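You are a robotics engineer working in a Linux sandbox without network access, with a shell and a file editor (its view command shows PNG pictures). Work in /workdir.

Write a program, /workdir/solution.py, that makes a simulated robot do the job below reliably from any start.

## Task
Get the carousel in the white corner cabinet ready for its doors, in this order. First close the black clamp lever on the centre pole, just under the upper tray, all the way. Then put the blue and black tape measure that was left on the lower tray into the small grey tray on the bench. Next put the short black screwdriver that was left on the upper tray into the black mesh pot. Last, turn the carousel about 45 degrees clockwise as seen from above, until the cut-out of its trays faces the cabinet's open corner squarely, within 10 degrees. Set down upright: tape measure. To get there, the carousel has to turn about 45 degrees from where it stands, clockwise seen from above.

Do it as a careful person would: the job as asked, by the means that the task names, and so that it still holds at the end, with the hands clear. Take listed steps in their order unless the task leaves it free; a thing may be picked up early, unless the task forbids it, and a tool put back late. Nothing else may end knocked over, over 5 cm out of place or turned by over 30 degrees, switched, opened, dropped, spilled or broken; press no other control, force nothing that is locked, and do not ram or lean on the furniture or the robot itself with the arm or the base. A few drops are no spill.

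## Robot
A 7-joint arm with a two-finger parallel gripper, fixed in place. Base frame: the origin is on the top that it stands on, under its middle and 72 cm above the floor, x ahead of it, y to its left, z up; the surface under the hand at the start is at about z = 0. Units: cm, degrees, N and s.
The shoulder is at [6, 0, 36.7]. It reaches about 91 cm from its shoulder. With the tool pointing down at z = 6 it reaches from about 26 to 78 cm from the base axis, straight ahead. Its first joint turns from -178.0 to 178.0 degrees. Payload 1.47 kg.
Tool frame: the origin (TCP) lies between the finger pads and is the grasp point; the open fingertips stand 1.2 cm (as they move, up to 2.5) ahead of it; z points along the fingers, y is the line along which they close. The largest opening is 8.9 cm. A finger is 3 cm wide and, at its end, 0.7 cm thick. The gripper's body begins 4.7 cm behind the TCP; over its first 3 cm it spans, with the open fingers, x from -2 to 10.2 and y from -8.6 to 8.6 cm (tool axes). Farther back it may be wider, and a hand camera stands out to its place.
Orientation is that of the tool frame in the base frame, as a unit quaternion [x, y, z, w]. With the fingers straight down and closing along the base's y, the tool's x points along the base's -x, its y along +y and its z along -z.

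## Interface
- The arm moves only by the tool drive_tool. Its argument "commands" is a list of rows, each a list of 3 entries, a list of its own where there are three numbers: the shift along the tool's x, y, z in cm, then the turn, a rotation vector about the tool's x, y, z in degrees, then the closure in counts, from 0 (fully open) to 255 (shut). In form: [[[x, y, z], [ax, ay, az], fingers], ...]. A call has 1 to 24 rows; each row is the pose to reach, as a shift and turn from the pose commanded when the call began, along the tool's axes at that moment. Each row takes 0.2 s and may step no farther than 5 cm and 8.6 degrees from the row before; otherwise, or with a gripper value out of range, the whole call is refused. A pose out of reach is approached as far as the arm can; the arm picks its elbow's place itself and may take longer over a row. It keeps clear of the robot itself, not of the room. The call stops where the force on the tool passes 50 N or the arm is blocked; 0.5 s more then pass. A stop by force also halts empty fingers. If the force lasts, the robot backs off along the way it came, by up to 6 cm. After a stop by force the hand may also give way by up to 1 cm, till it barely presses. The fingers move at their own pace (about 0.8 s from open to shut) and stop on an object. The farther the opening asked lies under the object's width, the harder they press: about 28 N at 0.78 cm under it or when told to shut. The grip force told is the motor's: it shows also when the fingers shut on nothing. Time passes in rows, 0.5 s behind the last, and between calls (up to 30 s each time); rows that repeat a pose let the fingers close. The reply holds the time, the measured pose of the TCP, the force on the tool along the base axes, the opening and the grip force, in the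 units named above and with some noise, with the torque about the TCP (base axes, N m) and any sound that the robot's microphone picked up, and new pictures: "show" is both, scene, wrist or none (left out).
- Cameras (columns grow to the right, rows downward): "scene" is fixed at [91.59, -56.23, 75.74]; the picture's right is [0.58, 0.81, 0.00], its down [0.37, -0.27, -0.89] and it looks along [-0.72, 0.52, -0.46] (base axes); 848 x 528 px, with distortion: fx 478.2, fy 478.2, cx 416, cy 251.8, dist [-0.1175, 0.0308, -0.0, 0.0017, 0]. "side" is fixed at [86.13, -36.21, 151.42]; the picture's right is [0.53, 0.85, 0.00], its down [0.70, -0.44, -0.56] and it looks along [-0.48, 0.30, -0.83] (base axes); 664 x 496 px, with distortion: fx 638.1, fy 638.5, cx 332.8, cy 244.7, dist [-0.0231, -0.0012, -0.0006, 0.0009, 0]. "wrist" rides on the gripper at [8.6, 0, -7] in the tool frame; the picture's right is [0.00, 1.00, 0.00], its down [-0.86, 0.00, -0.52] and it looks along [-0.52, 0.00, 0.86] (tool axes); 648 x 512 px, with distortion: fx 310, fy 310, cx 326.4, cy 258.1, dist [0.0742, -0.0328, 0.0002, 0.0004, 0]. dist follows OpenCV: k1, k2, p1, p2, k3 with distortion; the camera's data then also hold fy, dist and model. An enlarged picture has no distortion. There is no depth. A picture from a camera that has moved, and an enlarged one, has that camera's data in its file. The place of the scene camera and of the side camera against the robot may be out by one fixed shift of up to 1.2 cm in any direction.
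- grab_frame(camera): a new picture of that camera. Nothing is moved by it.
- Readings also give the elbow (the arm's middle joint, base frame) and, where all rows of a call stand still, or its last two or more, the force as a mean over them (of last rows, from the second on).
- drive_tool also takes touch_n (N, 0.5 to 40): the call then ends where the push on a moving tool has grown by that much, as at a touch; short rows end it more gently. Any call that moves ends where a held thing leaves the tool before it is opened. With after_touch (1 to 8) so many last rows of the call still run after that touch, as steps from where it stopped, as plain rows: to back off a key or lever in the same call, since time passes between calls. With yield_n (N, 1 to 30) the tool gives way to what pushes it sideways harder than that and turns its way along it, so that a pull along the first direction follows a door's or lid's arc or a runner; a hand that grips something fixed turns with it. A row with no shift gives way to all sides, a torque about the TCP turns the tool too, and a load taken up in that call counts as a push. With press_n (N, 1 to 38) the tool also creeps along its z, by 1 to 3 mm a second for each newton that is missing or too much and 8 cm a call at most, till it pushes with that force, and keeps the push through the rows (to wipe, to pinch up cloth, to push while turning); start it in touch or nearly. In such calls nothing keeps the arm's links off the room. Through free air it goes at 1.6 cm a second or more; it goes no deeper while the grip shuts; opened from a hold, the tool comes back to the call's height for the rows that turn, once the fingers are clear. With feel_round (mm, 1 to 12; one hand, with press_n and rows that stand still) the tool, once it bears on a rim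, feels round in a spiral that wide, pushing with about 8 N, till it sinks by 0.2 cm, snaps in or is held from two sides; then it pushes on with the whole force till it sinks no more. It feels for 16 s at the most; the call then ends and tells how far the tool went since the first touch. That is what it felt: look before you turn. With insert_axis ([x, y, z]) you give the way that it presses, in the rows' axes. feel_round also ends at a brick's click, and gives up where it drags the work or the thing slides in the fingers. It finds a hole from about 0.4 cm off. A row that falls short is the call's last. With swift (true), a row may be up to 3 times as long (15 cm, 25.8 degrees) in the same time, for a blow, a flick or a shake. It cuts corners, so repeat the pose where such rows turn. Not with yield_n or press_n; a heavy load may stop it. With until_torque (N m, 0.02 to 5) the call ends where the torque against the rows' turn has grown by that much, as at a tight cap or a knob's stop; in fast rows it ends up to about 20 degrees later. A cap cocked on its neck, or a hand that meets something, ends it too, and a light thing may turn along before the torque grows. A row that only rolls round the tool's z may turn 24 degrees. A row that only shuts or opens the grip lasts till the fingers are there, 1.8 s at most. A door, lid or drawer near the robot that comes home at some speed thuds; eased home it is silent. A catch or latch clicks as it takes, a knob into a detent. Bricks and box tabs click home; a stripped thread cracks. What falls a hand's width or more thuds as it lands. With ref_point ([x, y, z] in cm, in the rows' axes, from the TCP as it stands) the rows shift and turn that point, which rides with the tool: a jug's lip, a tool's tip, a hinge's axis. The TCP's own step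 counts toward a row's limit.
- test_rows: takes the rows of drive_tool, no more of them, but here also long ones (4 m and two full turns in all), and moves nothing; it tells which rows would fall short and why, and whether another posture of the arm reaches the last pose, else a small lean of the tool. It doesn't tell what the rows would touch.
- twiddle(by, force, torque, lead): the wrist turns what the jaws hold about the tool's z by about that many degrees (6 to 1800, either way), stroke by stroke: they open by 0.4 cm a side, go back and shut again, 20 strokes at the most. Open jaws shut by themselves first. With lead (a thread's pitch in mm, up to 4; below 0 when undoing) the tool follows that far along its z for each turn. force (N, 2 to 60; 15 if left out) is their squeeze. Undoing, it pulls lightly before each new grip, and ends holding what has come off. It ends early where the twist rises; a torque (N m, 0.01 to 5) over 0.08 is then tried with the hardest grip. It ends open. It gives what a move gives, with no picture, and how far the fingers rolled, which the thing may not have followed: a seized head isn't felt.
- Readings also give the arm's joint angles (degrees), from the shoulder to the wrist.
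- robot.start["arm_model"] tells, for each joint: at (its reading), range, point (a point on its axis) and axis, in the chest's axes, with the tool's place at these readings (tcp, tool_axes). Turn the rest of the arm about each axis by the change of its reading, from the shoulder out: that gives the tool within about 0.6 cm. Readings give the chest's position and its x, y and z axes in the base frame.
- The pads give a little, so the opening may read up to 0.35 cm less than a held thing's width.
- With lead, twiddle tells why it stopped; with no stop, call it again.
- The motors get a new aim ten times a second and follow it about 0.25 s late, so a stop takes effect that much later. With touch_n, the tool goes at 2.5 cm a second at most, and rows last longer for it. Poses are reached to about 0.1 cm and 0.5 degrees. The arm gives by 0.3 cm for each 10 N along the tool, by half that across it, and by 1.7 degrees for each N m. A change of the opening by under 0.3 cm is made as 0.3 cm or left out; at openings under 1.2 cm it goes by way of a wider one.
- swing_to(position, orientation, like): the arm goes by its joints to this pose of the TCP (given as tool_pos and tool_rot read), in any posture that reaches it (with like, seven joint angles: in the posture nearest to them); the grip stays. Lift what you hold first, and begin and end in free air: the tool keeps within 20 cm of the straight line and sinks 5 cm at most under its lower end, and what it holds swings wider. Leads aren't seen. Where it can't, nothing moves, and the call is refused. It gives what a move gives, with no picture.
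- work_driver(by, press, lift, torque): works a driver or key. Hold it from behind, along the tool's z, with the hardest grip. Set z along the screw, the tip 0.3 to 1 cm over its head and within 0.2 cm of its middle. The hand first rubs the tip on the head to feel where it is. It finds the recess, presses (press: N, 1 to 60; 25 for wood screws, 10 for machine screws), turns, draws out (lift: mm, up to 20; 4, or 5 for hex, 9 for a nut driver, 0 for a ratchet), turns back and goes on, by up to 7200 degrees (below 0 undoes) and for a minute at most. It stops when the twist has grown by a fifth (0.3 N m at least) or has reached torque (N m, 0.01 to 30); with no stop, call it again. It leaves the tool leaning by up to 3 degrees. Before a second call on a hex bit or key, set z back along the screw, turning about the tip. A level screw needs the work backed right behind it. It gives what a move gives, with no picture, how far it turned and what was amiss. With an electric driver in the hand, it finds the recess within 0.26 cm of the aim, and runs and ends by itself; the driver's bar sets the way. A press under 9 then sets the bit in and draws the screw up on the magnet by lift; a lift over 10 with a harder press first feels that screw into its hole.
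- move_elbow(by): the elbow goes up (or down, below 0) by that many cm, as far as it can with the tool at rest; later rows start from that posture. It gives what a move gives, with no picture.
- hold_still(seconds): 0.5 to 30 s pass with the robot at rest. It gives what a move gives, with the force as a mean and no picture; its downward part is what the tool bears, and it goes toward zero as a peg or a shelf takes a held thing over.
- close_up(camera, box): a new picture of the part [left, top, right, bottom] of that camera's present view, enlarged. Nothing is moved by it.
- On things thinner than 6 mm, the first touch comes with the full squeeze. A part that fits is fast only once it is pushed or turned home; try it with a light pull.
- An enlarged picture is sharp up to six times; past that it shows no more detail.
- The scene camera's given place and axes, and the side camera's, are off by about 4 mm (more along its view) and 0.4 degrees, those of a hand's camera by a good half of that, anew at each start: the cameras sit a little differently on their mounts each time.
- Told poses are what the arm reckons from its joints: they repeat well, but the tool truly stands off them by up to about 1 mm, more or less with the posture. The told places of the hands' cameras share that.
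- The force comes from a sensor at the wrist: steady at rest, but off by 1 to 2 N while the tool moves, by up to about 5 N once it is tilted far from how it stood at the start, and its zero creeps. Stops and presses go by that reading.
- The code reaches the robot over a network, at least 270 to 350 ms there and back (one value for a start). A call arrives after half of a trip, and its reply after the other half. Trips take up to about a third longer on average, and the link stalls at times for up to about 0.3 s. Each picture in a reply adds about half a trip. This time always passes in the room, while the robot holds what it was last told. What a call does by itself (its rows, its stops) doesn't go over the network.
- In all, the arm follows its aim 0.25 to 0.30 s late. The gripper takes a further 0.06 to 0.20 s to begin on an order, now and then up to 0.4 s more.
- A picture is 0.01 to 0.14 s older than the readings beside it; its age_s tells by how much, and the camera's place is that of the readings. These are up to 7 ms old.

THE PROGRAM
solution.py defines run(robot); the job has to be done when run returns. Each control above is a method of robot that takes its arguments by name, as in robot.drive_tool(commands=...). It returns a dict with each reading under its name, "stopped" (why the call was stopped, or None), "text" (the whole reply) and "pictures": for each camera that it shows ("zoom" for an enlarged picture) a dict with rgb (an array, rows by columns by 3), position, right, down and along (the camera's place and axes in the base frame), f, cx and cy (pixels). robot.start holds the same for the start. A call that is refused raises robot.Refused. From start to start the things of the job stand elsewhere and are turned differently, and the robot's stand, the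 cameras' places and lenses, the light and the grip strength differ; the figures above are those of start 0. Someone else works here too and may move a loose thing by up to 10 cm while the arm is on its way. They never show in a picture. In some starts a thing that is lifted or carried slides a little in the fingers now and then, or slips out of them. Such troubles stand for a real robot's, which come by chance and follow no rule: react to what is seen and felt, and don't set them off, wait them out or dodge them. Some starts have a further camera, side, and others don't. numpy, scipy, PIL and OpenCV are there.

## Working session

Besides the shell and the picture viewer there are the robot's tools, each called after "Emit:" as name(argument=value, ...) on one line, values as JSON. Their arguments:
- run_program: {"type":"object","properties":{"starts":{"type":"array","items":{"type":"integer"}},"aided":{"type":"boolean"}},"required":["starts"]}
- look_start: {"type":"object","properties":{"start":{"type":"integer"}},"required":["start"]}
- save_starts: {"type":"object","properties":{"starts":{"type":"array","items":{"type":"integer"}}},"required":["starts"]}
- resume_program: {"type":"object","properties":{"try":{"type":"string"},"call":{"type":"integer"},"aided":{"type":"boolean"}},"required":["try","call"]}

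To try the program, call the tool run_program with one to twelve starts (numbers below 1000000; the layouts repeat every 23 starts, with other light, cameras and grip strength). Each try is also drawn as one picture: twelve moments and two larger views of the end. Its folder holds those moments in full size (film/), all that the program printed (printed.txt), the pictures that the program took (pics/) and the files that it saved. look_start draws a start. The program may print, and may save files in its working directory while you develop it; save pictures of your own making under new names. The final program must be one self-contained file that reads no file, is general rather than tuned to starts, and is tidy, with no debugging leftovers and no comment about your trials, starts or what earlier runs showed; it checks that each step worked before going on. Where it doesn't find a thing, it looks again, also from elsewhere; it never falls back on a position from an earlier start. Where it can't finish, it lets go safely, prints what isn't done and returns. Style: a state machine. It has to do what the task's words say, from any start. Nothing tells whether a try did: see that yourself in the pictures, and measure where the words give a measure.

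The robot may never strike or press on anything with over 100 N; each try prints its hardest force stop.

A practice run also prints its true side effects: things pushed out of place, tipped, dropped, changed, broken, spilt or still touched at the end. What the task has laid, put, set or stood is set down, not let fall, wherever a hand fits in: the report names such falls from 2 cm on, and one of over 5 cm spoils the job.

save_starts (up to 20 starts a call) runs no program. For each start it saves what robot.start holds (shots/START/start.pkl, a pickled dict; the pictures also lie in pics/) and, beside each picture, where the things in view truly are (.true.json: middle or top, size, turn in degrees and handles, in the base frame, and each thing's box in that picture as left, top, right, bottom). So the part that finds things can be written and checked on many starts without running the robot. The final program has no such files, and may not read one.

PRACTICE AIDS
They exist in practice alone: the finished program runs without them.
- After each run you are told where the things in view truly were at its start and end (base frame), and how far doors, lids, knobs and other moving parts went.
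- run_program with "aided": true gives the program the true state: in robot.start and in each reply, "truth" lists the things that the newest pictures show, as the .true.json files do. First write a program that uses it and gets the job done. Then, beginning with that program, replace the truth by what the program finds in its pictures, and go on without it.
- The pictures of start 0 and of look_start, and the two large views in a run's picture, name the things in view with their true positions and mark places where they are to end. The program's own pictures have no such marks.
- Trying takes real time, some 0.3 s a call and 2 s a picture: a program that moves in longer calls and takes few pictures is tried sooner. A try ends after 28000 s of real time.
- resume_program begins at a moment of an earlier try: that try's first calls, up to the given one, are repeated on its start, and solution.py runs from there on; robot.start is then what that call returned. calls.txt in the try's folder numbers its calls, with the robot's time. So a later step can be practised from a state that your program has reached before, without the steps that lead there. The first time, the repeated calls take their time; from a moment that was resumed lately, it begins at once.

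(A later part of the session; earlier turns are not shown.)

Emit:
run_program(starts=[64,65,66,67,68,69,70,71,72,73,74,75])

```text
start 64: the program ran to its end; ended at 290 s after 169 calls; force stops 0; side effects: none; picture: runs/024_start64/film.png
truly, at the start (base frame, cm): tray clamp lever middle [54.6, 34.5, 30.8], turned to 70.0 degrees (shut 0.0, open 70.0); tape measure middle [41.7, 16.1, 12.7], turned 3.0 degrees; stubby screwdriver middle [35.0, 23.8, 42.6], turned 125.0 degrees; pen pot middle [2.6, -31.1, 4.9], turned 5.0 degrees; carousel middle [63.8, 37.1, 16.2], turned to 45.0 degrees (shut 0.0, open 360.0); upper left door holder middle [51.2, 17.1, 82.1], turned to 18.0 degrees (shut 0.0, open 19.0); upper carousel tray middle [64.0, 38.5, 40.0], slid to -7.0 (shut 0.0, open 12.0); upper right door holder middle [76.8, 17.0, 82.1], turned to 18.0 degrees (shut 0.0, open 19.0)
truly, at the end (base frame, cm): tray clamp lever middle [61.0, 37.3, 31.4], turned to 0.0 degrees (shut 0.0, open 70.0); tape measure middle [1.1, -44.0, 3.7], turned -40.0 degrees; stubby screwdriver middle [1.9, -30.1, 5.2], turned -46.0 degrees; pen pot middle [2.6, -31.1, 4.9], turned 5.0 degrees; carousel middle [66.0, 36.3, 16.2], turned to 0.1 degrees (shut 0.0, open 360.0); upper right door holder middle [60.8, 12.3, 82.1], turned to 0.2 degrees (shut 0.0, open 19.0)
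truly, parts that move: tray clamp lever turns from 0 (shut) to 70 (open) degrees: 70 at the start, 0 to 70 on the way, 0 at the end; carousel turns from 0 (shut) to 360 (open) degrees: 45 at the start, 0.1 to 45 on the way, 0.1 at the end; upper left door holder turns from 0 (shut) to 19 (open) degrees: 18 at the start, 0.2 to 18 on the way, 0.2 at the end; upper carousel tray slides from 0 (shut) to 120 (open) mm: -70 at the start, -70 to -70 on the way, -70 at the end; upper right door holder turns from 0 (shut) to 19 (open) degrees: 18 at the start, 0.2 to 18 on the way, 0.2 at the end; screwdriver reverse button slides from 0 (shut) to 3 (open) mm: -0 at the start, -0 to -0 on the way, -0 at the end; screwdriver forward button slides from 0 (shut) to 3 (open) mm: -0 at the start, -0 to -0 on the way, -0 at the end; screwdriver bit holder turns from 0 (shut) to 360 (open) degrees: 0 at the start, 0 to 0 on the way, 0 at the end
lever: survey
lever: find_things
lever: check_lever
lever: close_lever
lever: check_lever
tape: pick
tape: place
tape: check_placed
driver: pick
driver: place
driver: check_placed
turn: check_turn
turn: turn_carousel
turn: check_turn
The job is done.

start 65: the program ran to its end; ended at 424 s after 235 calls; force stops 0; side effects: none; picture: runs/024_start65/film.png
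truly, at the start (base frame, cm): tray clamp lever middle [14.2, 63.0, 30.8], turned to 70.0 degrees (shut 0.0, open 70.0); tape measure middle [20.4, 38.0, 12.7], turned -66.0 degrees; grey fittings tray top [26.0, -34.1, 0.3], turned -46.0 degrees; stubby screwdriver middle [20.0, 51.1, 42.6], turned 125.0 degrees; pen pot middle [19.8, -15.7, 4.9], turned 112.0 degrees; carousel middle [18.8, 71.3, 16.2], turned to 45.0 degrees (shut 0.0, open 360.0); upper left door holder middle [24.1, 48.3, 82.1], turned to 18.0 degrees (shut 0.0, open 19.0)
truly, at the end (base frame, cm): tray clamp lever middle [16.7, 69.5, 31.4], turned to 0.0 degrees (shut 0.0, open 70.0); tape measure middle [25.8, -34.3, 3.7], turned 43.0 degrees; grey fittings tray top [26.0, -34.1, 0.3], turned -46.0 degrees; stubby screwdriver middle [19.9, -15.5, 3.8], turned -117.0 degrees; pen pot middle [19.9, -15.4, 4.9], turned 112.0 degrees; carousel middle [21.0, 72.4, 16.2], turned to 0.2 degrees (shut 0.0, open 360.0); upper left door holder middle [8.2, 51.7, 82.1], turned to 0.3 degrees (shut 0.0, open 19.0); upper right door holder middle [34.3, 51.8, 82.1], turned to 0.3 degrees (shut 0.0, open 19.0)
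truly, parts that move: tray clamp lever turns from 0 (shut) to 70 (open) degrees: 70 at the start, 0 to 70 on the way, 0 at the end; carousel turns from 0 (shut) to 360 (open) degrees: 45 at the start, 0.2 to 45 on the way, 0.2 at the end; upper left door holder turns from 0 (shut) to 19 (open) degrees: 18 at the start, 0.3 to 18 on the way, 0.3 at the end; upper carousel tray slides from 0 (shut) to 120 (open) mm: -70 at the start, -70 to -70 on the way, -70 at the end; screwdriver reverse button slides from 0 (shut) to 3 (open) mm: -0 at the start, -0 to -0 on the way, -0 at the end; lower left door holder turns from 0 (shut) to 19 (open) degrees: 18 at the start, 0.3 to 18 on the way, 0.3 at the end; screwdriver forward button slides from 0 (shut) to 3 (open) mm: -0 at the start, -0 to -0 on the way, -0 at the end; screwdriver bit holder turns from 0 (shut) to 360 (open) degrees: 0 at the start, 0 to 0 on the way, 0 at the end
lever: survey
lever: find_things
lever: check_lever
lever: close_lever
lever: check_lever
tape: pick
tape: place
tape: check_placed
driver: pick
  setback: the fingers did not close on the driver as expected
driver: pick
driver: place
driver: pick
driver: place
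driver: check_placed
turn: check_turn
turn: turn_carousel
turn: check_turn
The job is done.

start 66: the program ran to its end; ended at 327 s after 193 calls; force stops 0; side effects: stubby screwdriver on the floor; picture: runs/024_start66/film.png
truly, at the start (base frame, cm): tray clamp lever middle [14.2, 63.0, 30.8], turned to 70.0 degrees (shut 0.0, open 70.0); tape measure middle [17.2, 57.4, 12.7], turned 150.0 degrees; grey fittings tray top [32.4, -31.5, 0.3], turned -179.0 degrees; stubby screwdriver middle [7.1, 56.4, 42.6], turned 118.0 degrees; pen pot middle [10.6, -20.8, 4.9], turned 125.0 degrees; carousel middle [18.9, 71.3, 16.2], turned to 45.0 degrees (shut 0.0, open 360.0); upper left door holder middle [24.2, 48.3, 82.1], turned to 18.0 degrees (shut 0.0, open 19.0)
truly, at the end (base frame, cm): tray clamp lever middle [16.7, 69.5, 31.4], turned to 0.0 degrees (shut 0.0, open 70.0); tape measure middle [32.6, -31.3, 3.7], turned 92.0 degrees; stubby screwdriver middle [-14.3, -42.1, -71.1], turned 149.0 degrees; pen pot middle [12.1, -20.7, 4.9], turned 123.0 degrees; carousel middle [21.0, 72.4, 16.2], turned to 0.1 degrees (shut 0.0, open 360.0); upper right door holder middle [34.3, 51.7, 82.1], turned to 0.2 degrees (shut 0.0, open 19.0); upper left door holder middle [8.2, 51.7, 82.1], turned to 0.2 degrees (shut 0.0, open 19.0)
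truly, parts that move: tray clamp lever turns from 0 (shut) to 70 (open) degrees: 70 at the start, 0 to 70 on the way, 0 at the end; carousel turns from 0 (shut) to 360 (open) degrees: 45 at the start, 0.1 to 45 on the way, 0.1 at the end; upper left door holder turns from 0 (shut) to 19 (open) degrees: 18 at the start, 0.2 to 18 on the way, 0.2 at the end; upper carousel tray slides from 0 (shut) to 120 (open) mm: -70 at the start, -70 to -70 on the way, -70 at the end; screwdriver reverse button slides from 0 (shut) to 3 (open) mm: -0 at the start, -0 to -0 on the way, -0 at the end; lower left door holder turns from 0 (shut) to 19 (open) degrees: 18 at the start, 0.2 to 18 on the way, 0.2 at the end; screwdriver bit holder turns from 0 (shut) to 360 (open) degrees: 0 at the start, 0 to 0 on the way, 0 at the end; lower right door holder turns from 0 (shut) to 19 (open) degrees: 18 at the start, 0.2 to 18 on the way, 0.2 at the end
lever: survey
lever: find_things
lever: check_lever
lever: close_lever
lever: check_lever
tape: pick
tape: place
tape: check_placed
driver: pick
driver: place
  setback: the driver has slid between the fingers
driver: place
driver: check_placed
turn: check_turn
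turn: turn_carousel
turn: check_turn
The job is done.

start 67: the program ran to its end; ended at 306 s after 183 calls; force stops 0; side effects: none; picture: runs/024_start67/film.png
truly, at the start (base frame, cm): tray clamp lever middle [21.2, 55.9, 30.8], turned to 70.0 degrees (shut 0.0, open 70.0); tape measure middle [17.9, 42.0, 12.7], turned -61.0 degrees; grey fittings tray top [36.2, -31.9, 0.3], turned -101.0 degrees; stubby screwdriver middle [22.0, 45.4, 42.6], turned 132.0 degrees; pen pot middle [17.4, -16.5, 4.9], turned -169.0 degrees; carousel middle [25.9, 64.3, 16.2], turned to 45.0 degrees (shut 0.0, open 360.0); upper left door holder middle [31.2, 41.2, 82.1], turned to 18.0 degrees (shut 0.0, open 19.0)
truly, at the end (base frame, cm): tray clamp lever middle [23.8, 62.5, 31.4], turned to 0.0 degrees (shut 0.0, open 70.0); tape measure middle [38.5, -32.4, 3.7], turned -132.0 degrees; grey fittings tray top [36.2, -31.9, 0.3], turned -101.0 degrees; stubby screwdriver middle [16.5, -17.0, 5.2], turned 27.0 degrees; pen pot middle [17.4, -16.5, 4.9], turned -169.0 degrees; carousel middle [28.0, 65.3, 16.2], turned to 0.1 degrees (shut 0.0, open 360.0)
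truly, parts that move: tray clamp lever turns from 0 (shut) to 70 (open) degrees: 70 at the start, 0 to 70 on the way, 0 at the end; carousel turns from 0 (shut) to 360 (open) degrees: 45 at the start, 0.1 to 45.2 on the way, 0.1 at the end; upper left door holder turns from 0 (shut) to 19 (open) degrees: 18 at the start, 0.2 to 18 on the way, 0.2 at the end; upper right door holder turns from 0 (shut) to 19 (open) degrees: 18 at the start, 0.2 to 18 on the way, 0.2 at the end; screwdriver reverse button slides from 0 (shut) to 3 (open) mm: -0 at the start, -0 to -0 on the way, -0 at the end; screwdriver forward button slides from 0 (shut) to 3 (open) mm: -0 at the start, -0 to -0 on the way, -0 at the end; screwdriver bit holder turns from 0 (shut) to 360 (open) degrees: 0 at the start, 0 to 0 on the way, 0 at the end; lower left door holder turns from 0 (shut) to 19 (open) degrees: 18 at the start, 0.2 to 18 on the way, 0.2 at the end
lever: survey
lever: find_things
lever: check_lever
lever: close_lever
lever: check_lever
tape: pick
tape: place
tape: check_placed
driver: pick
  setback: the fingers did not close on the driver as expected
driver: pick
driver: place
driver: check_placed
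turn: check_turn
turn: turn_carousel
turn: check_turn
The job is done.

start 68: the program ran to its end; ended at 352 s after 211 calls; force stops 0; side effects: none; picture: runs/024_start68/film.png
truly, at the start (base frame, cm): tray clamp lever middle [14.2, 63.0, 30.8], turned to 70.0 degrees (shut 0.0, open 70.0); tape measure middle [5.8, 42.8, 12.7], turned 11.0 degrees; grey fittings tray top [26.8, -35.6, 0.3], turned 141.0 degrees; stubby screwdriver middle [16.4, 47.9, 42.6], turned -53.0 degrees; pen pot middle [24.0, -17.0, 4.9], turned -102.0 degrees; carousel middle [18.9, 71.3, 16.2], turned to 45.0 degrees (shut 0.0, open 360.0)
truly, at the end (base frame, cm): tray clamp lever middle [16.7, 69.5, 31.4], turned to 0.0 degrees (shut 0.0, open 70.0); tape measure middle [25.6, -37.1, 3.7], turned -131.0 degrees; stubby screwdriver middle [23.5, -17.3, 5.1], turned 50.0 degrees; pen pot middle [23.9, -17.1, 4.9], turned -102.0 degrees; carousel middle [21.0, 72.4, 16.2], turned to 0.1 degrees (shut 0.0, open 360.0); upper left door holder middle [8.2, 51.7, 82.1], turned to 0.2 degrees (shut 0.0, open 19.0); upper right door holder middle [34.3, 51.7, 82.1], turned to 0.2 degrees (shut 0.0, open 19.0)
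truly, parts that move: tray clamp lever turns from 0 (shut) to 70 (open) degrees: 70 at the start, -0 to 70 on the way, 0 at the end; carousel turns from 0 (shut) to 360 (open) degrees: 45 at the start, 0.1 to 45 on the way, 0.1 at the end; upper left door holder turns from 0 (shut) to 19 (open) degrees: 18 at the start, 0.2 to 18 on the way, 0.2 at the end; upper carousel tray slides from 0 (shut) to 120 (open) mm: -70 at the start, -70 to -70 on the way, -70 at the end; screwdriver reverse button slides from 0 (shut) to 3 (open) mm: -0 at the start, -0 to -0 on the way, -0 at the end; screwdriver forward button slides from 0 (shut) to 3 (open) mm: -0 at the start, -0 to -0 on the way, -0 at the end; lower left door holder turns from 0 (shut) to 19 (open) degrees: 18 at the start, 0.2 to 18 on the way, 0.2 at the end; lower right door holder turns from 0 (shut) to 19 (open) degrees: 18 at the start, 18 to 18 on the way, 18 at the end
lever: survey
lever: find_things
lever: check_lever
lever: close_lever
lever: check_lever
tape: pick
tape: place
tape: check_placed
driver: pick
driver: place
driver: pick
driver: place
driver: check_placed
turn: check_turn
turn: turn_carousel
turn: check_turn
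The job is done.

start 69: the program ran to its end; ended at 362 s after 194 calls; force stops 0; side effects: none; picture: runs/024_start69/film.png
truly, at the start (base frame, cm): tray clamp lever middle [14.2, 63.0, 30.8], turned to 70.0 degrees (shut 0.0, open 70.0); tape measure middle [20.8, 35.5, 12.7], turned 128.0 degrees; grey fittings tray top [27.4, -26.9, 0.3], turned -54.0 degrees; stubby screwdriver middle [13.5, 45.8, 42.6], turned -141.0 degrees; pen pot middle [9.9, -19.0, 4.9], turned 19.0 degrees; carousel middle [18.9, 71.3, 16.2], turned to 45.0 degrees (shut 0.0, open 360.0)
truly, at the end (base frame, cm): tray clamp lever middle [16.7, 69.5, 31.4], turned to 0.0 degrees (shut 0.0, open 70.0); tape measure middle [27.5, -26.9, 3.7], turned -113.0 degrees; stubby screwdriver middle [8.6, -19.0, 5.2], turned -6.0 degrees; pen pot middle [9.9, -19.0, 4.9], turned 19.0 degrees; carousel middle [21.0, 72.4, 16.2], turned to 0.1 degrees (shut 0.0, open 360.0); upper left door holder middle [8.2, 51.7, 82.1], turned to 0.2 degrees (shut 0.0, open 19.0); upper right door holder middle [34.3, 51.7, 82.1], turned to 0.2 degrees (shut 0.0, open 19.0)
truly, parts that move: tray clamp lever turns from 0 (shut) to 70 (open) degrees: 70 at the start, 0 to 70 on the way, 0 at the end; carousel turns from 0 (shut) to 360 (open) degrees: 45 at the start, 0.1 to 45 on the way, 0.1 at the end; upper left door holder turns from 0 (shut) to 19 (open) degrees: 18 at the start, 0.2 to 18 on the way, 0.2 at the end; upper carousel tray slides from 0 (shut) to 120 (open) mm: -70 at the start, -70 to -70 on the way, -70 at the end; screwdriver reverse button slides from 0 (shut) to 3 (open) mm: -0 at the start, -0 to -0 on the way, -0 at the end; screwdriver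 forward button slides from 0 (shut) to 3 (open) mm: -0 at the start, -0 to -0 on the way, -0 at the end; lower left door holder turns from 0 (shut) to 19 (open) degrees: 18 at the start, 0.2 to 18 on the way, 0.2 at the end; lower right door holder turns from 0 (shut) to 19 (open) degrees: 18 at the start, 18 to 18 on the way, 18 at the end
lever: survey
lever: find_things
lever: check_lever
lever: close_lever
lever: check_lever
tape: pick
tape: place
tape: check_placed
driver: pick
driver: place
driver: pick
driver: place
driver: check_placed
turn: check_turn
turn: turn_carousel
turn: check_turn
The job is done.

start 70: the program ran to its end; ended at 611 s after 331 calls; force stops 0; side effects: none; picture: runs/024_start70/film.png
truly, at the start (base frame, cm): tray clamp lever middle [21.3, 55.9, 30.8], turned to 70.0 degrees (shut 0.0, open 70.0); tape measure middle [27.2, 28.7, 12.7], turned 118.0 degrees; grey fittings tray top [35.1, -39.3, 0.3], turned -160.0 degrees; stubby screwdriver middle [15.4, 41.4, 42.6], turned 62.0 degrees; pen pot middle [19.6, -26.2, 4.9], turned 43.0 degrees; carousel middle [25.9, 64.3, 16.2], turned to 45.0 degrees (shut 0.0, open 360.0); upper left door holder middle [31.2, 41.2, 82.1], turned to 18.0 degrees (shut 0.0, open 19.0)
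truly, at the end (base frame, cm): tray clamp lever middle [23.8, 62.5, 31.4], turned to 0.0 degrees (shut 0.0, open 70.0); tape measure middle [34.6, -38.8, 3.7], turned -102.0 degrees; grey fittings tray top [34.4, -39.3, 0.3], turned -162.0 degrees; stubby screwdriver middle [18.8, -26.5, 5.2], turned 29.0 degrees; pen pot middle [19.5, -26.2, 4.9], turned 43.0 degrees; carousel middle [28.1, 65.3, 16.2], turned to 0.1 degrees (shut 0.0, open 360.0); upper right door holder middle [41.4, 44.6, 82.1], turned to 0.1 degrees (shut 0.0, open 19.0); upper left door holder middle [15.2, 44.6, 82.1], turned to 0.1 degrees (shut 0.0, open 19.0)
truly, parts that move: tray clamp lever turns from 0 (shut) to 70 (open) degrees: 70 at the start, 0 to 70 on the way, 0 at the end; carousel turns from 0 (shut) to 360 (open) degrees: 45 at the start, 0.1 to 45.1 on the way, 0.1 at the end; upper left door holder turns from 0 (shut) to 19 (open) degrees: 18 at the start, 0.1 to 18 on the way, 0.1 at the end; upper carousel tray slides from 0 (shut) to 120 (open) mm: -70 at the start, -70 to -70 on the way, -70 at the end; upper right door holder turns from 0 (shut) to 19 (open) degrees: 18 at the start, 0.1 to 18 on the way, 0.1 at the end; screwdriver reverse button slides from 0 (shut) to 3 (open) mm: -0 at the start, -0 to -0 on the way, -0 at the end; screwdriver forward button slides from 0 (shut) to 3 (open) mm: -0 at the start, -0 to -0 on the way, -0 at the end; screwdriver bit holder turns from 0 (shut) to 360 (open) degrees: 0 at the start, 0 to 0 on the way, 0 at the end
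lever: survey
lever: find_things
lever: check_lever
lever: close_lever
lever: check_lever
tape: pick
tape: place
tape: check_placed
tape: pick
  setback: the hand met something on its way in
tape: pick
  setback: the tape is not where it was
tape: pick
  setback: the hand met something on its way in
tape: pick
  setback: no way was found to move the tape
tape: pick
tape: place
tape: check_placed
driver: pick
driver: place
driver: pick
driver: place
driver: check_placed
turn: check_turn
turn: turn_carousel
turn: check_turn
The job is done.

start 71: the program ran to its end; ended at 359 s after 199 calls; force stops 0; side effects: none; picture: runs/024_start71/film.png
truly, at the start (base frame, cm): tray clamp lever middle [17.7, 59.4, 30.8], turned to 70.0 degrees (shut 0.0, open 70.0); tape measure middle [21.5, 50.6, 12.7], turned -78.0 degrees; grey fittings tray top [19.5, -29.5, 0.3], turned 139.0 degrees; stubby screwdriver middle [23.8, 39.8, 42.6], turned -58.0 degrees; pen pot middle [10.9, -18.5, 4.9], turned -169.0 degrees; carousel middle [22.4, 67.8, 16.2], turned to 45.0 degrees (shut 0.0, open 360.0); upper left door holder middle [27.7, 44.7, 82.1], turned to 18.0 degrees (shut 0.0, open 19.0)
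truly, at the end (base frame, cm): tray clamp lever middle [20.2, 66.0, 31.4], turned to 0.0 degrees (shut 0.0, open 70.0); tape measure middle [19.8, -29.2, 3.7], turned -131.0 degrees; stubby screwdriver middle [10.3, -17.7, 5.2], turned -65.0 degrees; pen pot middle [10.9, -18.5, 4.9], turned -169.0 degrees; carousel middle [24.5, 68.9, 16.2], turned to 0.1 degrees (shut 0.0, open 360.0); upper left door holder middle [11.7, 48.1, 82.1], turned to 0.2 degrees (shut 0.0, open 19.0); upper right door holder middle [37.8, 48.2, 82.1], turned to 0.2 degrees (shut 0.0, open 19.0)
truly, parts that move: tray clamp lever turns from 0 (shut) to 70 (open) degrees: 70 at the start, 0 to 70 on the way, 0 at the end; carousel turns from 0 (shut) to 360 (open) degrees: 45 at the start, 0.1 to 45 on the way, 0.1 at the end; upper left door holder turns from 0 (shut) to 19 (open) degrees: 18 at the start, 0.2 to 18 on the way, 0.2 at the end; upper right door holder turns from 0 (shut) to 19 (open) degrees: 18 at the start, 0.2 to 18 on the way, 0.2 at the end; screwdriver reverse button slides from 0 (shut) to 3 (open) mm: -0 at the start, -0 to -0 on the way, -0 at the end; screwdriver forward button slides from 0 (shut) to 3 (open) mm: -0 at the start, -0 to -0 on the way, -0 at the end; screwdriver bit holder turns from 0 (shut) to 360 (open) degrees: 0 at the start, 0 to 0 on the way, 0 at the end; lower left door holder turns from 0 (shut) to 19 (open) degrees: 18 at the start, 0.2 to 18 on the way, 0.2 at the end
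lever: survey
lever: find_things
lever: check_lever
lever: close_lever
lever: check_lever
tape: pick
tape: place
tape: check_placed
driver: pick
driver: place
driver: pick
driver: place
driver: check_placed
turn: check_turn
turn: turn_carousel
turn: check_turn
The job is done.

start 72: the program ran to its end; ended at 335 s after 190 calls; force stops 0; side effects: none; picture: runs/024_start72/film.png
truly, at the start (base frame, cm): tray clamp lever middle [14.2, 63.0, 30.8], turned to 70.0 degrees (shut 0.0, open 70.0); tape measure middle [7.9, 37.8, 12.7], turned 74.0 degrees; grey fittings tray top [32.5, -36.6, 0.3], turned 107.0 degrees; stubby screwdriver middle [19.4, 51.6, 42.6], turned 70.0 degrees; pen pot middle [19.0, -20.0, 4.9], turned 139.0 degrees; carousel middle [18.9, 71.3, 16.2], turned to 45.0 degrees (shut 0.0, open 360.0)
truly, at the end (base frame, cm): tray clamp lever middle [16.7, 69.5, 31.4], turned to 0.0 degrees (shut 0.0, open 70.0); tape measure middle [32.2, -35.4, 3.7], turned -75.0 degrees; grey fittings tray top [32.5, -36.6, 0.3], turned 107.0 degrees; stubby screwdriver middle [20.1, -19.7, 4.8], turned -166.0 degrees; pen pot middle [19.1, -20.0, 4.9], turned 139.0 degrees; carousel middle [21.0, 72.4, 16.2], turned to 0.0 degrees (shut 0.0, open 360.0); upper right door holder middle [34.3, 51.7, 82.1], turned to 0.0 degrees (shut 0.0, open 19.0)
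truly, parts that move: tray clamp lever turns from 0 (shut) to 70 (open) degrees: 70 at the start, 0 to 70 on the way, 0 at the end; carousel turns from 0 (shut) to 360 (open) degrees: 45 at the start, 0 to 45.1 on the way, 0 at the end; upper left door holder turns from 0 (shut) to 19 (open) degrees: 18 at the start, 0 to 18 on the way, 0 at the end; upper right door holder turns from 0 (shut) to 19 (open) degrees: 18 at the start, 0 to 18 on the way, 0 at the end; upper carousel tray slides from 0 (shut) to 120 (open) mm: -70 at the start, -70 to -70 on the way, -70 at the end; screwdriver reverse button slides from 0 (shut) to 3 (open) mm: -0 at the start, -0 to -0 on the way, -0 at the end; screwdriver forward button slides from 0 (shut) to 3 (open) mm: -0 at the start, -0 to -0 on the way, -0 at the end; lower left door holder turns from 0 (shut) to 19 (open) degrees: 18 at the start, 0 to 18 on the way, 0 at the end
lever: survey
lever: find_things
lever: check_lever
lever: close_lever
lever: check_lever
tape: pick
tape: place
tape: check_placed
driver: pick
driver: place
driver: check_placed
turn: check_turn
turn: turn_carousel
turn: check_turn
The job is done.

start 73: the program ran to its end; ended at 333 s after 189 calls; force stops 0; side effects: none; picture: runs/024_start73/film.png
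truly, at the start (base frame, cm): tray clamp lever middle [14.2, 63.0, 30.8], turned to 70.0 degrees (shut 0.0, open 70.0); tape measure middle [10.1, 45.4, 12.7], turned 169.0 degrees; grey fittings tray top [35.0, -33.1, 0.3], turned -145.0 degrees; stubby screwdriver middle [11.9, 53.2, 42.6], turned 104.0 degrees; pen pot middle [18.3, -22.3, 4.9], turned -67.0 degrees; carousel middle [18.8, 71.3, 16.2], turned to 45.0 degrees (shut 0.0, open 360.0); upper left door holder middle [24.1, 48.3, 82.1], turned to 18.0 degrees (shut 0.0, open 19.0)
truly, at the end (base frame, cm): tray clamp lever middle [16.7, 69.5, 31.4], turned to 0.0 degrees (shut 0.0, open 70.0); tape measure middle [36.8, -35.2, 3.7], turned 35.0 degrees; grey fittings tray top [35.0, -33.1, 0.3], turned -145.0 degrees; stubby screwdriver middle [17.6, -22.0, 5.2], turned -20.0 degrees; pen pot middle [18.3, -22.2, 4.9], turned -67.0 degrees; carousel middle [21.0, 72.4, 16.2], turned to 0.1 degrees (shut 0.0, open 360.0); upper left door holder middle [8.2, 51.7, 82.1], turned to 0.2 degrees (shut 0.0, open 19.0); upper right door holder middle [34.3, 51.7, 82.1], turned to 0.2 degrees (shut 0.0, open 19.0)
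truly, parts that move: tray clamp lever turns from 0 (shut) to 70 (open) degrees: 70 at the start, -0 to 70 on the way, 0 at the end; carousel turns from 0 (shut) to 360 (open) degrees: 45 at the start, 0.1 to 45 on the way, 0.1 at the end; upper left door holder turns from 0 (shut) to 19 (open) degrees: 18 at the start, 0.2 to 18 on the way, 0.2 at the end; upper right door holder turns from 0 (shut) to 19 (open) degrees: 18 at the start, 0.2 to 18 on the way, 0.2 at the end; upper carousel tray slides from 0 (shut) to 120 (open) mm: -70 at the start, -70 to -70 on the way, -70 at the end; screwdriver reverse button slides from 0 (shut) to 3 (open) mm: -0 at the start, -0 to -0 on the way, -0 at the end; lower left door holder turns from 0 (shut) to 19 (open) degrees: 18 at the start, 0.2 to 18 on the way, 0.2 at the end; screwdriver forward button slides from 0 (shut) to 3 (open) mm: -0 at the start, -0 to -0 on the way, -0 at the end
lever: survey
lever: find_things
lever: check_lever
lever: close_lever
lever: check_lever
tape: pick
tape: place
tape: check_placed
driver: pick
  setback: the fingers did not close on the driver as expected
driver: pick
driver: place
driver: check_placed
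turn: check_turn
turn: turn_carousel
turn: check_turn
The job is done.

start 74: the program ran to its end; ended at 312 s after 179 calls; force stops 0; side effects: none; picture: runs/024_start74/film.png
truly, at the start (base frame, cm): tray clamp lever middle [17.7, 59.4, 30.8], turned to 70.0 degrees (shut 0.0, open 70.0); tape measure middle [9.7, 36.3, 12.7], turned -61.0 degrees; grey fittings tray top [34.5, -31.1, 0.3], turned -16.0 degrees; stubby screwdriver middle [20.9, 32.0, 42.6], turned -149.0 degrees; pen pot middle [13.5, -21.3, 4.9], turned -145.0 degrees; carousel middle [22.4, 67.8, 16.2], turned to 45.0 degrees (shut 0.0, open 360.0)
truly, at the end (base frame, cm): tray clamp lever middle [20.3, 66.0, 31.4], turned to 0.0 degrees (shut 0.0, open 70.0); tape measure middle [34.5, -30.2, 3.7], turned -91.0 degrees; grey fittings tray top [34.5, -31.1, 0.3], turned -16.0 degrees; stubby screwdriver middle [14.7, -21.3, 4.8], turned 167.0 degrees; pen pot middle [13.6, -21.3, 4.9], turned -145.0 degrees; carousel middle [24.5, 68.9, 16.2], turned to 0.1 degrees (shut 0.0, open 360.0); upper left door holder middle [11.7, 48.1, 82.1], turned to 0.2 degrees (shut 0.0, open 19.0); upper right door holder middle [37.9, 48.2, 82.1], turned to 0.2 degrees (shut 0.0, open 19.0)
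truly, parts that move: tray clamp lever turns from 0 (shut) to 70 (open) degrees: 70 at the start, 0 to 70 on the way, 0 at the end; carousel turns from 0 (shut) to 360 (open) degrees: 45 at the start, 0.1 to 45 on the way, 0.1 at the end; upper left door holder turns from 0 (shut) to 19 (open) degrees: 18 at the start, 0.2 to 18 on the way, 0.2 at the end; upper right door holder turns from 0 (shut) to 19 (open) degrees: 18 at the start, 0.2 to 18 on the way, 0.2 at the end; upper carousel tray slides from 0 (shut) to 120 (open) mm: -70 at the start, -70 to -70 on the way, -70 at the end; screwdriver reverse button slides from 0 (shut) to 3 (open) mm: -0 at the start, -0 to -0 on the way, -0 at the end; screwdriver forward button slides from 0 (shut) to 3 (open) mm: -0 at the start, -0 to -0 on the way, -0 at the end; screwdriver bit holder turns from 0 (shut) to 360 (open) degrees: 0 at the start, 0 to 0 on the way, 0 at the end
lever: survey
lever: find_things
lever: check_lever
lever: close_lever
lever: check_lever
tape: pick
tape: place
tape: check_placed
driver: pick
driver: place
driver: check_placed
turn: check_turn
turn: turn_carousel
turn: check_turn
The job is done.

start 75: the program ran to its end; ended at 330 s after 185 calls; force stops 0; side effects: none; picture: runs/024_start75/film.png
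truly, at the start (base frame, cm): tray clamp lever middle [14.2, 63.0, 30.8], turned to 70.0 degrees (shut 0.0, open 70.0); tape measure middle [17.5, 45.9, 12.7], turned -132.0 degrees; grey fittings tray top [30.3, -36.7, 0.3], turned -17.0 degrees; stubby screwdriver middle [18.9, 52.1, 42.6], turned 124.0 degrees; pen pot middle [13.0, -22.1, 4.9], turned -176.0 degrees; carousel middle [18.8, 71.3, 16.2], turned to 45.0 degrees (shut 0.0, open 360.0); upper left door holder middle [24.1, 48.3, 82.1], turned to 18.0 degrees (shut 0.0, open 19.0)
truly, at the end (base frame, cm): tray clamp lever middle [16.7, 69.6, 31.4], turned to 0.0 degrees (shut 0.0, open 70.0); tape measure middle [31.9, -37.1, 3.7], turned 73.0 degrees; stubby screwdriver middle [12.1, -22.1, 5.2], turned 5.0 degrees; pen pot middle [13.0, -22.1, 4.9], turned -176.0 degrees; carousel middle [21.0, 72.4, 16.2], turned to -0.2 degrees (shut 0.0, open 360.0); upper left door holder middle [8.1, 51.7, 82.1], turned to 0.3 degrees (shut 0.0, open 19.0); upper right door holder middle [34.2, 51.7, 82.1], turned to 0.3 degrees (shut 0.0, open 19.0)
truly, parts that move: tray clamp lever turns from 0 (shut) to 70 (open) degrees: 70 at the start, 0 to 70 on the way, 0 at the end; carousel turns from 0 (shut) to 360 (open) degrees: 45 at the start, -0.2 to 45 on the way, -0.2 at the end; upper left door holder turns from 0 (shut) to 19 (open) degrees: 18 at the start, 0.3 to 18 on the way, 0.3 at the end; upper right door holder turns from 0 (shut) to 19 (open) degrees: 18 at the start, 0.3 to 18 on the way, 0.3 at the end; upper carousel tray slides from 0 (shut) to 120 (open) mm: -70 at the start, -70 to -70 on the way, -70 at the end; screwdriver reverse button slides from 0 (shut) to 3 (open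) mm: -0 at the start, -0 to -0 on the way, -0 at the end; lower left door holder turns from 0 (shut) to 19 (open) degrees: 18 at the start, 0.3 to 18 on the way, 0.3 at the end; screwdriver forward button slides from 0 (shut) to 3 (open) mm: -0 at the start, -0 to -0 on the way, -0 at the end
lever: survey
lever: find_things
lever: check_lever
lever: close_lever
lever: check_lever
tape: pick
tape: place
tape: check_placed
driver: pick
driver: place
driver: check_placed
turn: check_turn
turn: turn_carousel
turn: check_turn
The job is done.
```

View /workdir/runs/024_start66/film.png

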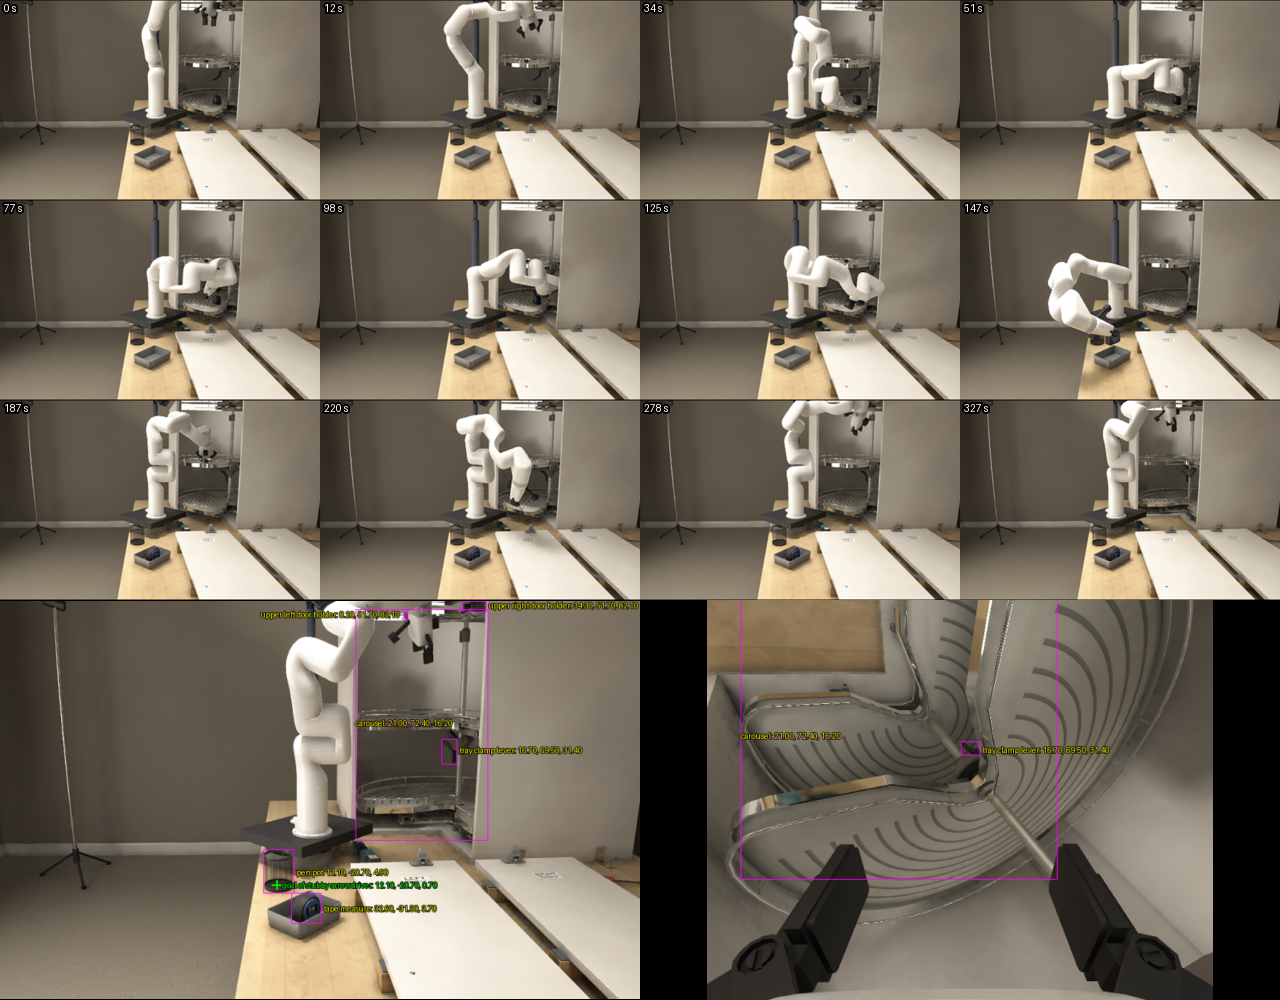

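```bash
cd /workdir/runs/024_start66; ls; ls pics | tr '\n' ' '; sed -n 118,175p calls.txt | cut -c1-260
```

```text
calls.txt
film
film.png
pics
printed.txt
solution.py
000_scene.json 000_scene.png 000_side.json 000_side.png 000_wrist.json 000_wrist.png 001_wrist.json 001_wrist.png 002_scene.json 002_scene.png 003_side.json 003_side.png 006_wrist.json 006_wrist.png 008_wrist.json 008_wrist.png 011_wrist.json 011_wrist.png 012_zoom.json 012_zoom.png 016_wrist.json 016_wrist.png 017_zoom.json 017_zoom.png 018_wrist.json 018_wrist.png 019_zoom.json 019_zoom.png 023_wrist.json 023_wrist.png 024_zoom.json 024_zoom.png 025_wrist.json 025_wrist.png 028_wrist.json 028_wrist.png 029_zoom.json 029_zoom.png 056_wrist.json 056_wrist.png 057_zoom.json 057_zoom.png 058_wrist.json 058_wrist.png 059_zoom.json 059_zoom.png 072_wrist.json 072_wrist.png 108_wrist.json 108_wrist.png 110_wrist.json 110_wrist.png 111_wrist.json 111_wrist.png 122_wrist.json 122_wrist.png 123_zoom.json 123_zoom.png 124_zoom.json 124_zoom.png 130_wrist.json 130_wrist.png 131_zoom.json 131_zoom.png 135_wrist.json 135_wrist.png 174_wrist.json 174_wrist.png 177_wrist.json 177_wrist.png 178_wrist.json 178_wrist.png 182_wrist.json 182_wrist.png 184_wrist.json 184_wrist.png 185_wrist.json 185_wrist.png 198_wrist.json 198_wrist.png 199_zoom.json 199_zoom.png 200_zoom.json 200_zoom.png 205_wrist.json 205_wrist.png 229_wrist.json 229_wrist.png 118 200.4 s swing_to
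119 201.5 s swing_to
120 202.6 s swing_to
121 203.6 s swing_to
122 205.5 s swing_to
123 206.7 s swing_to
124 207.8 s swing_to
125 209.0 s swing_to
126 210.2 s swing_to
127 211.3 s swing_to
128 212.4 s swing_to
129 213.6 s swing_to
130 214.8 s swing_to
131 216.1 s swing_to
132 217.3 s swing_to
133 218.5 s swing_to
134 219.8 s swing_to
135 221.7 s swing_to
136 222.9 s swing_to
137 224.0 s swing_to
138 225.1 s swing_to
139 226.2 s swing_to
140 227.3 s swing_to
141 228.4 s swing_to
142 229.5 s swing_to
143 230.7 s swing_to
144 231.0 s grab_frame
145 232.8 s drive_tool
146 233.1 s grab_frame
147 233.6 s grab_frame
148 237.8 s swing_to
149 239.5 s swing_to
150 241.0 s swing_to
151 241.4 s grab_frame
152 243.2 s drive_tool
153 243.4 s grab_frame
154 243.9 s grab_frame
155 246.3 s drive_tool
156 247.5 s drive_tool
157 252.7 s drive_tool
158 254.1 s drive_tool
159 255.5 s hold_still
160 257.5 s drive_tool
161 258.9 s hold_still
162 261.9 s drive_tool
163 264.3 s swing_to
164 265.9 s drive_tool
165 266.2 s grab_frame
166 266.7 s close_up
167 267.5 s close_up
168 270.1 s swing_to
169 271.5 s swing_to
170 273.7 s swing_to
171 275.1 s swing_to
172 275.4 s grab_frame
173 278.0 s drive_tool
174 283.4 s swing_to
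175 285.2 s swing_to
```

```bash
cd /workdir; cat > dev/sheet.py <<'E'
import sys,cv2,numpy as np,glob
d=sys.argv[1];ims=[]
for n in sys.argv[2:]:
    f=glob.glob(f'{d}/pics/{int(n):03d}_*.png')[0];im=cv2.resize(cv2.imread(f),(486,384))
    im=np.clip(255*(im/255.)**0.7,0,255).astype(np.uint8)
    cv2.putText(im,f.split('/')[-1],(4,16),0,0.55,(0,255,255),1);ims.append(im)
while len(ims)%3: ims.append(ims[0]*0)
cv2.imwrite('/workdir/m.png',np.vstack([np.hstack(ims[i:i+3]) for i in range(0,len(ims),3)]))
E
python dev/sheet.py runs/024_start66 135 174 177 178 182 184 198 199 200
```

```text
(no output)
```

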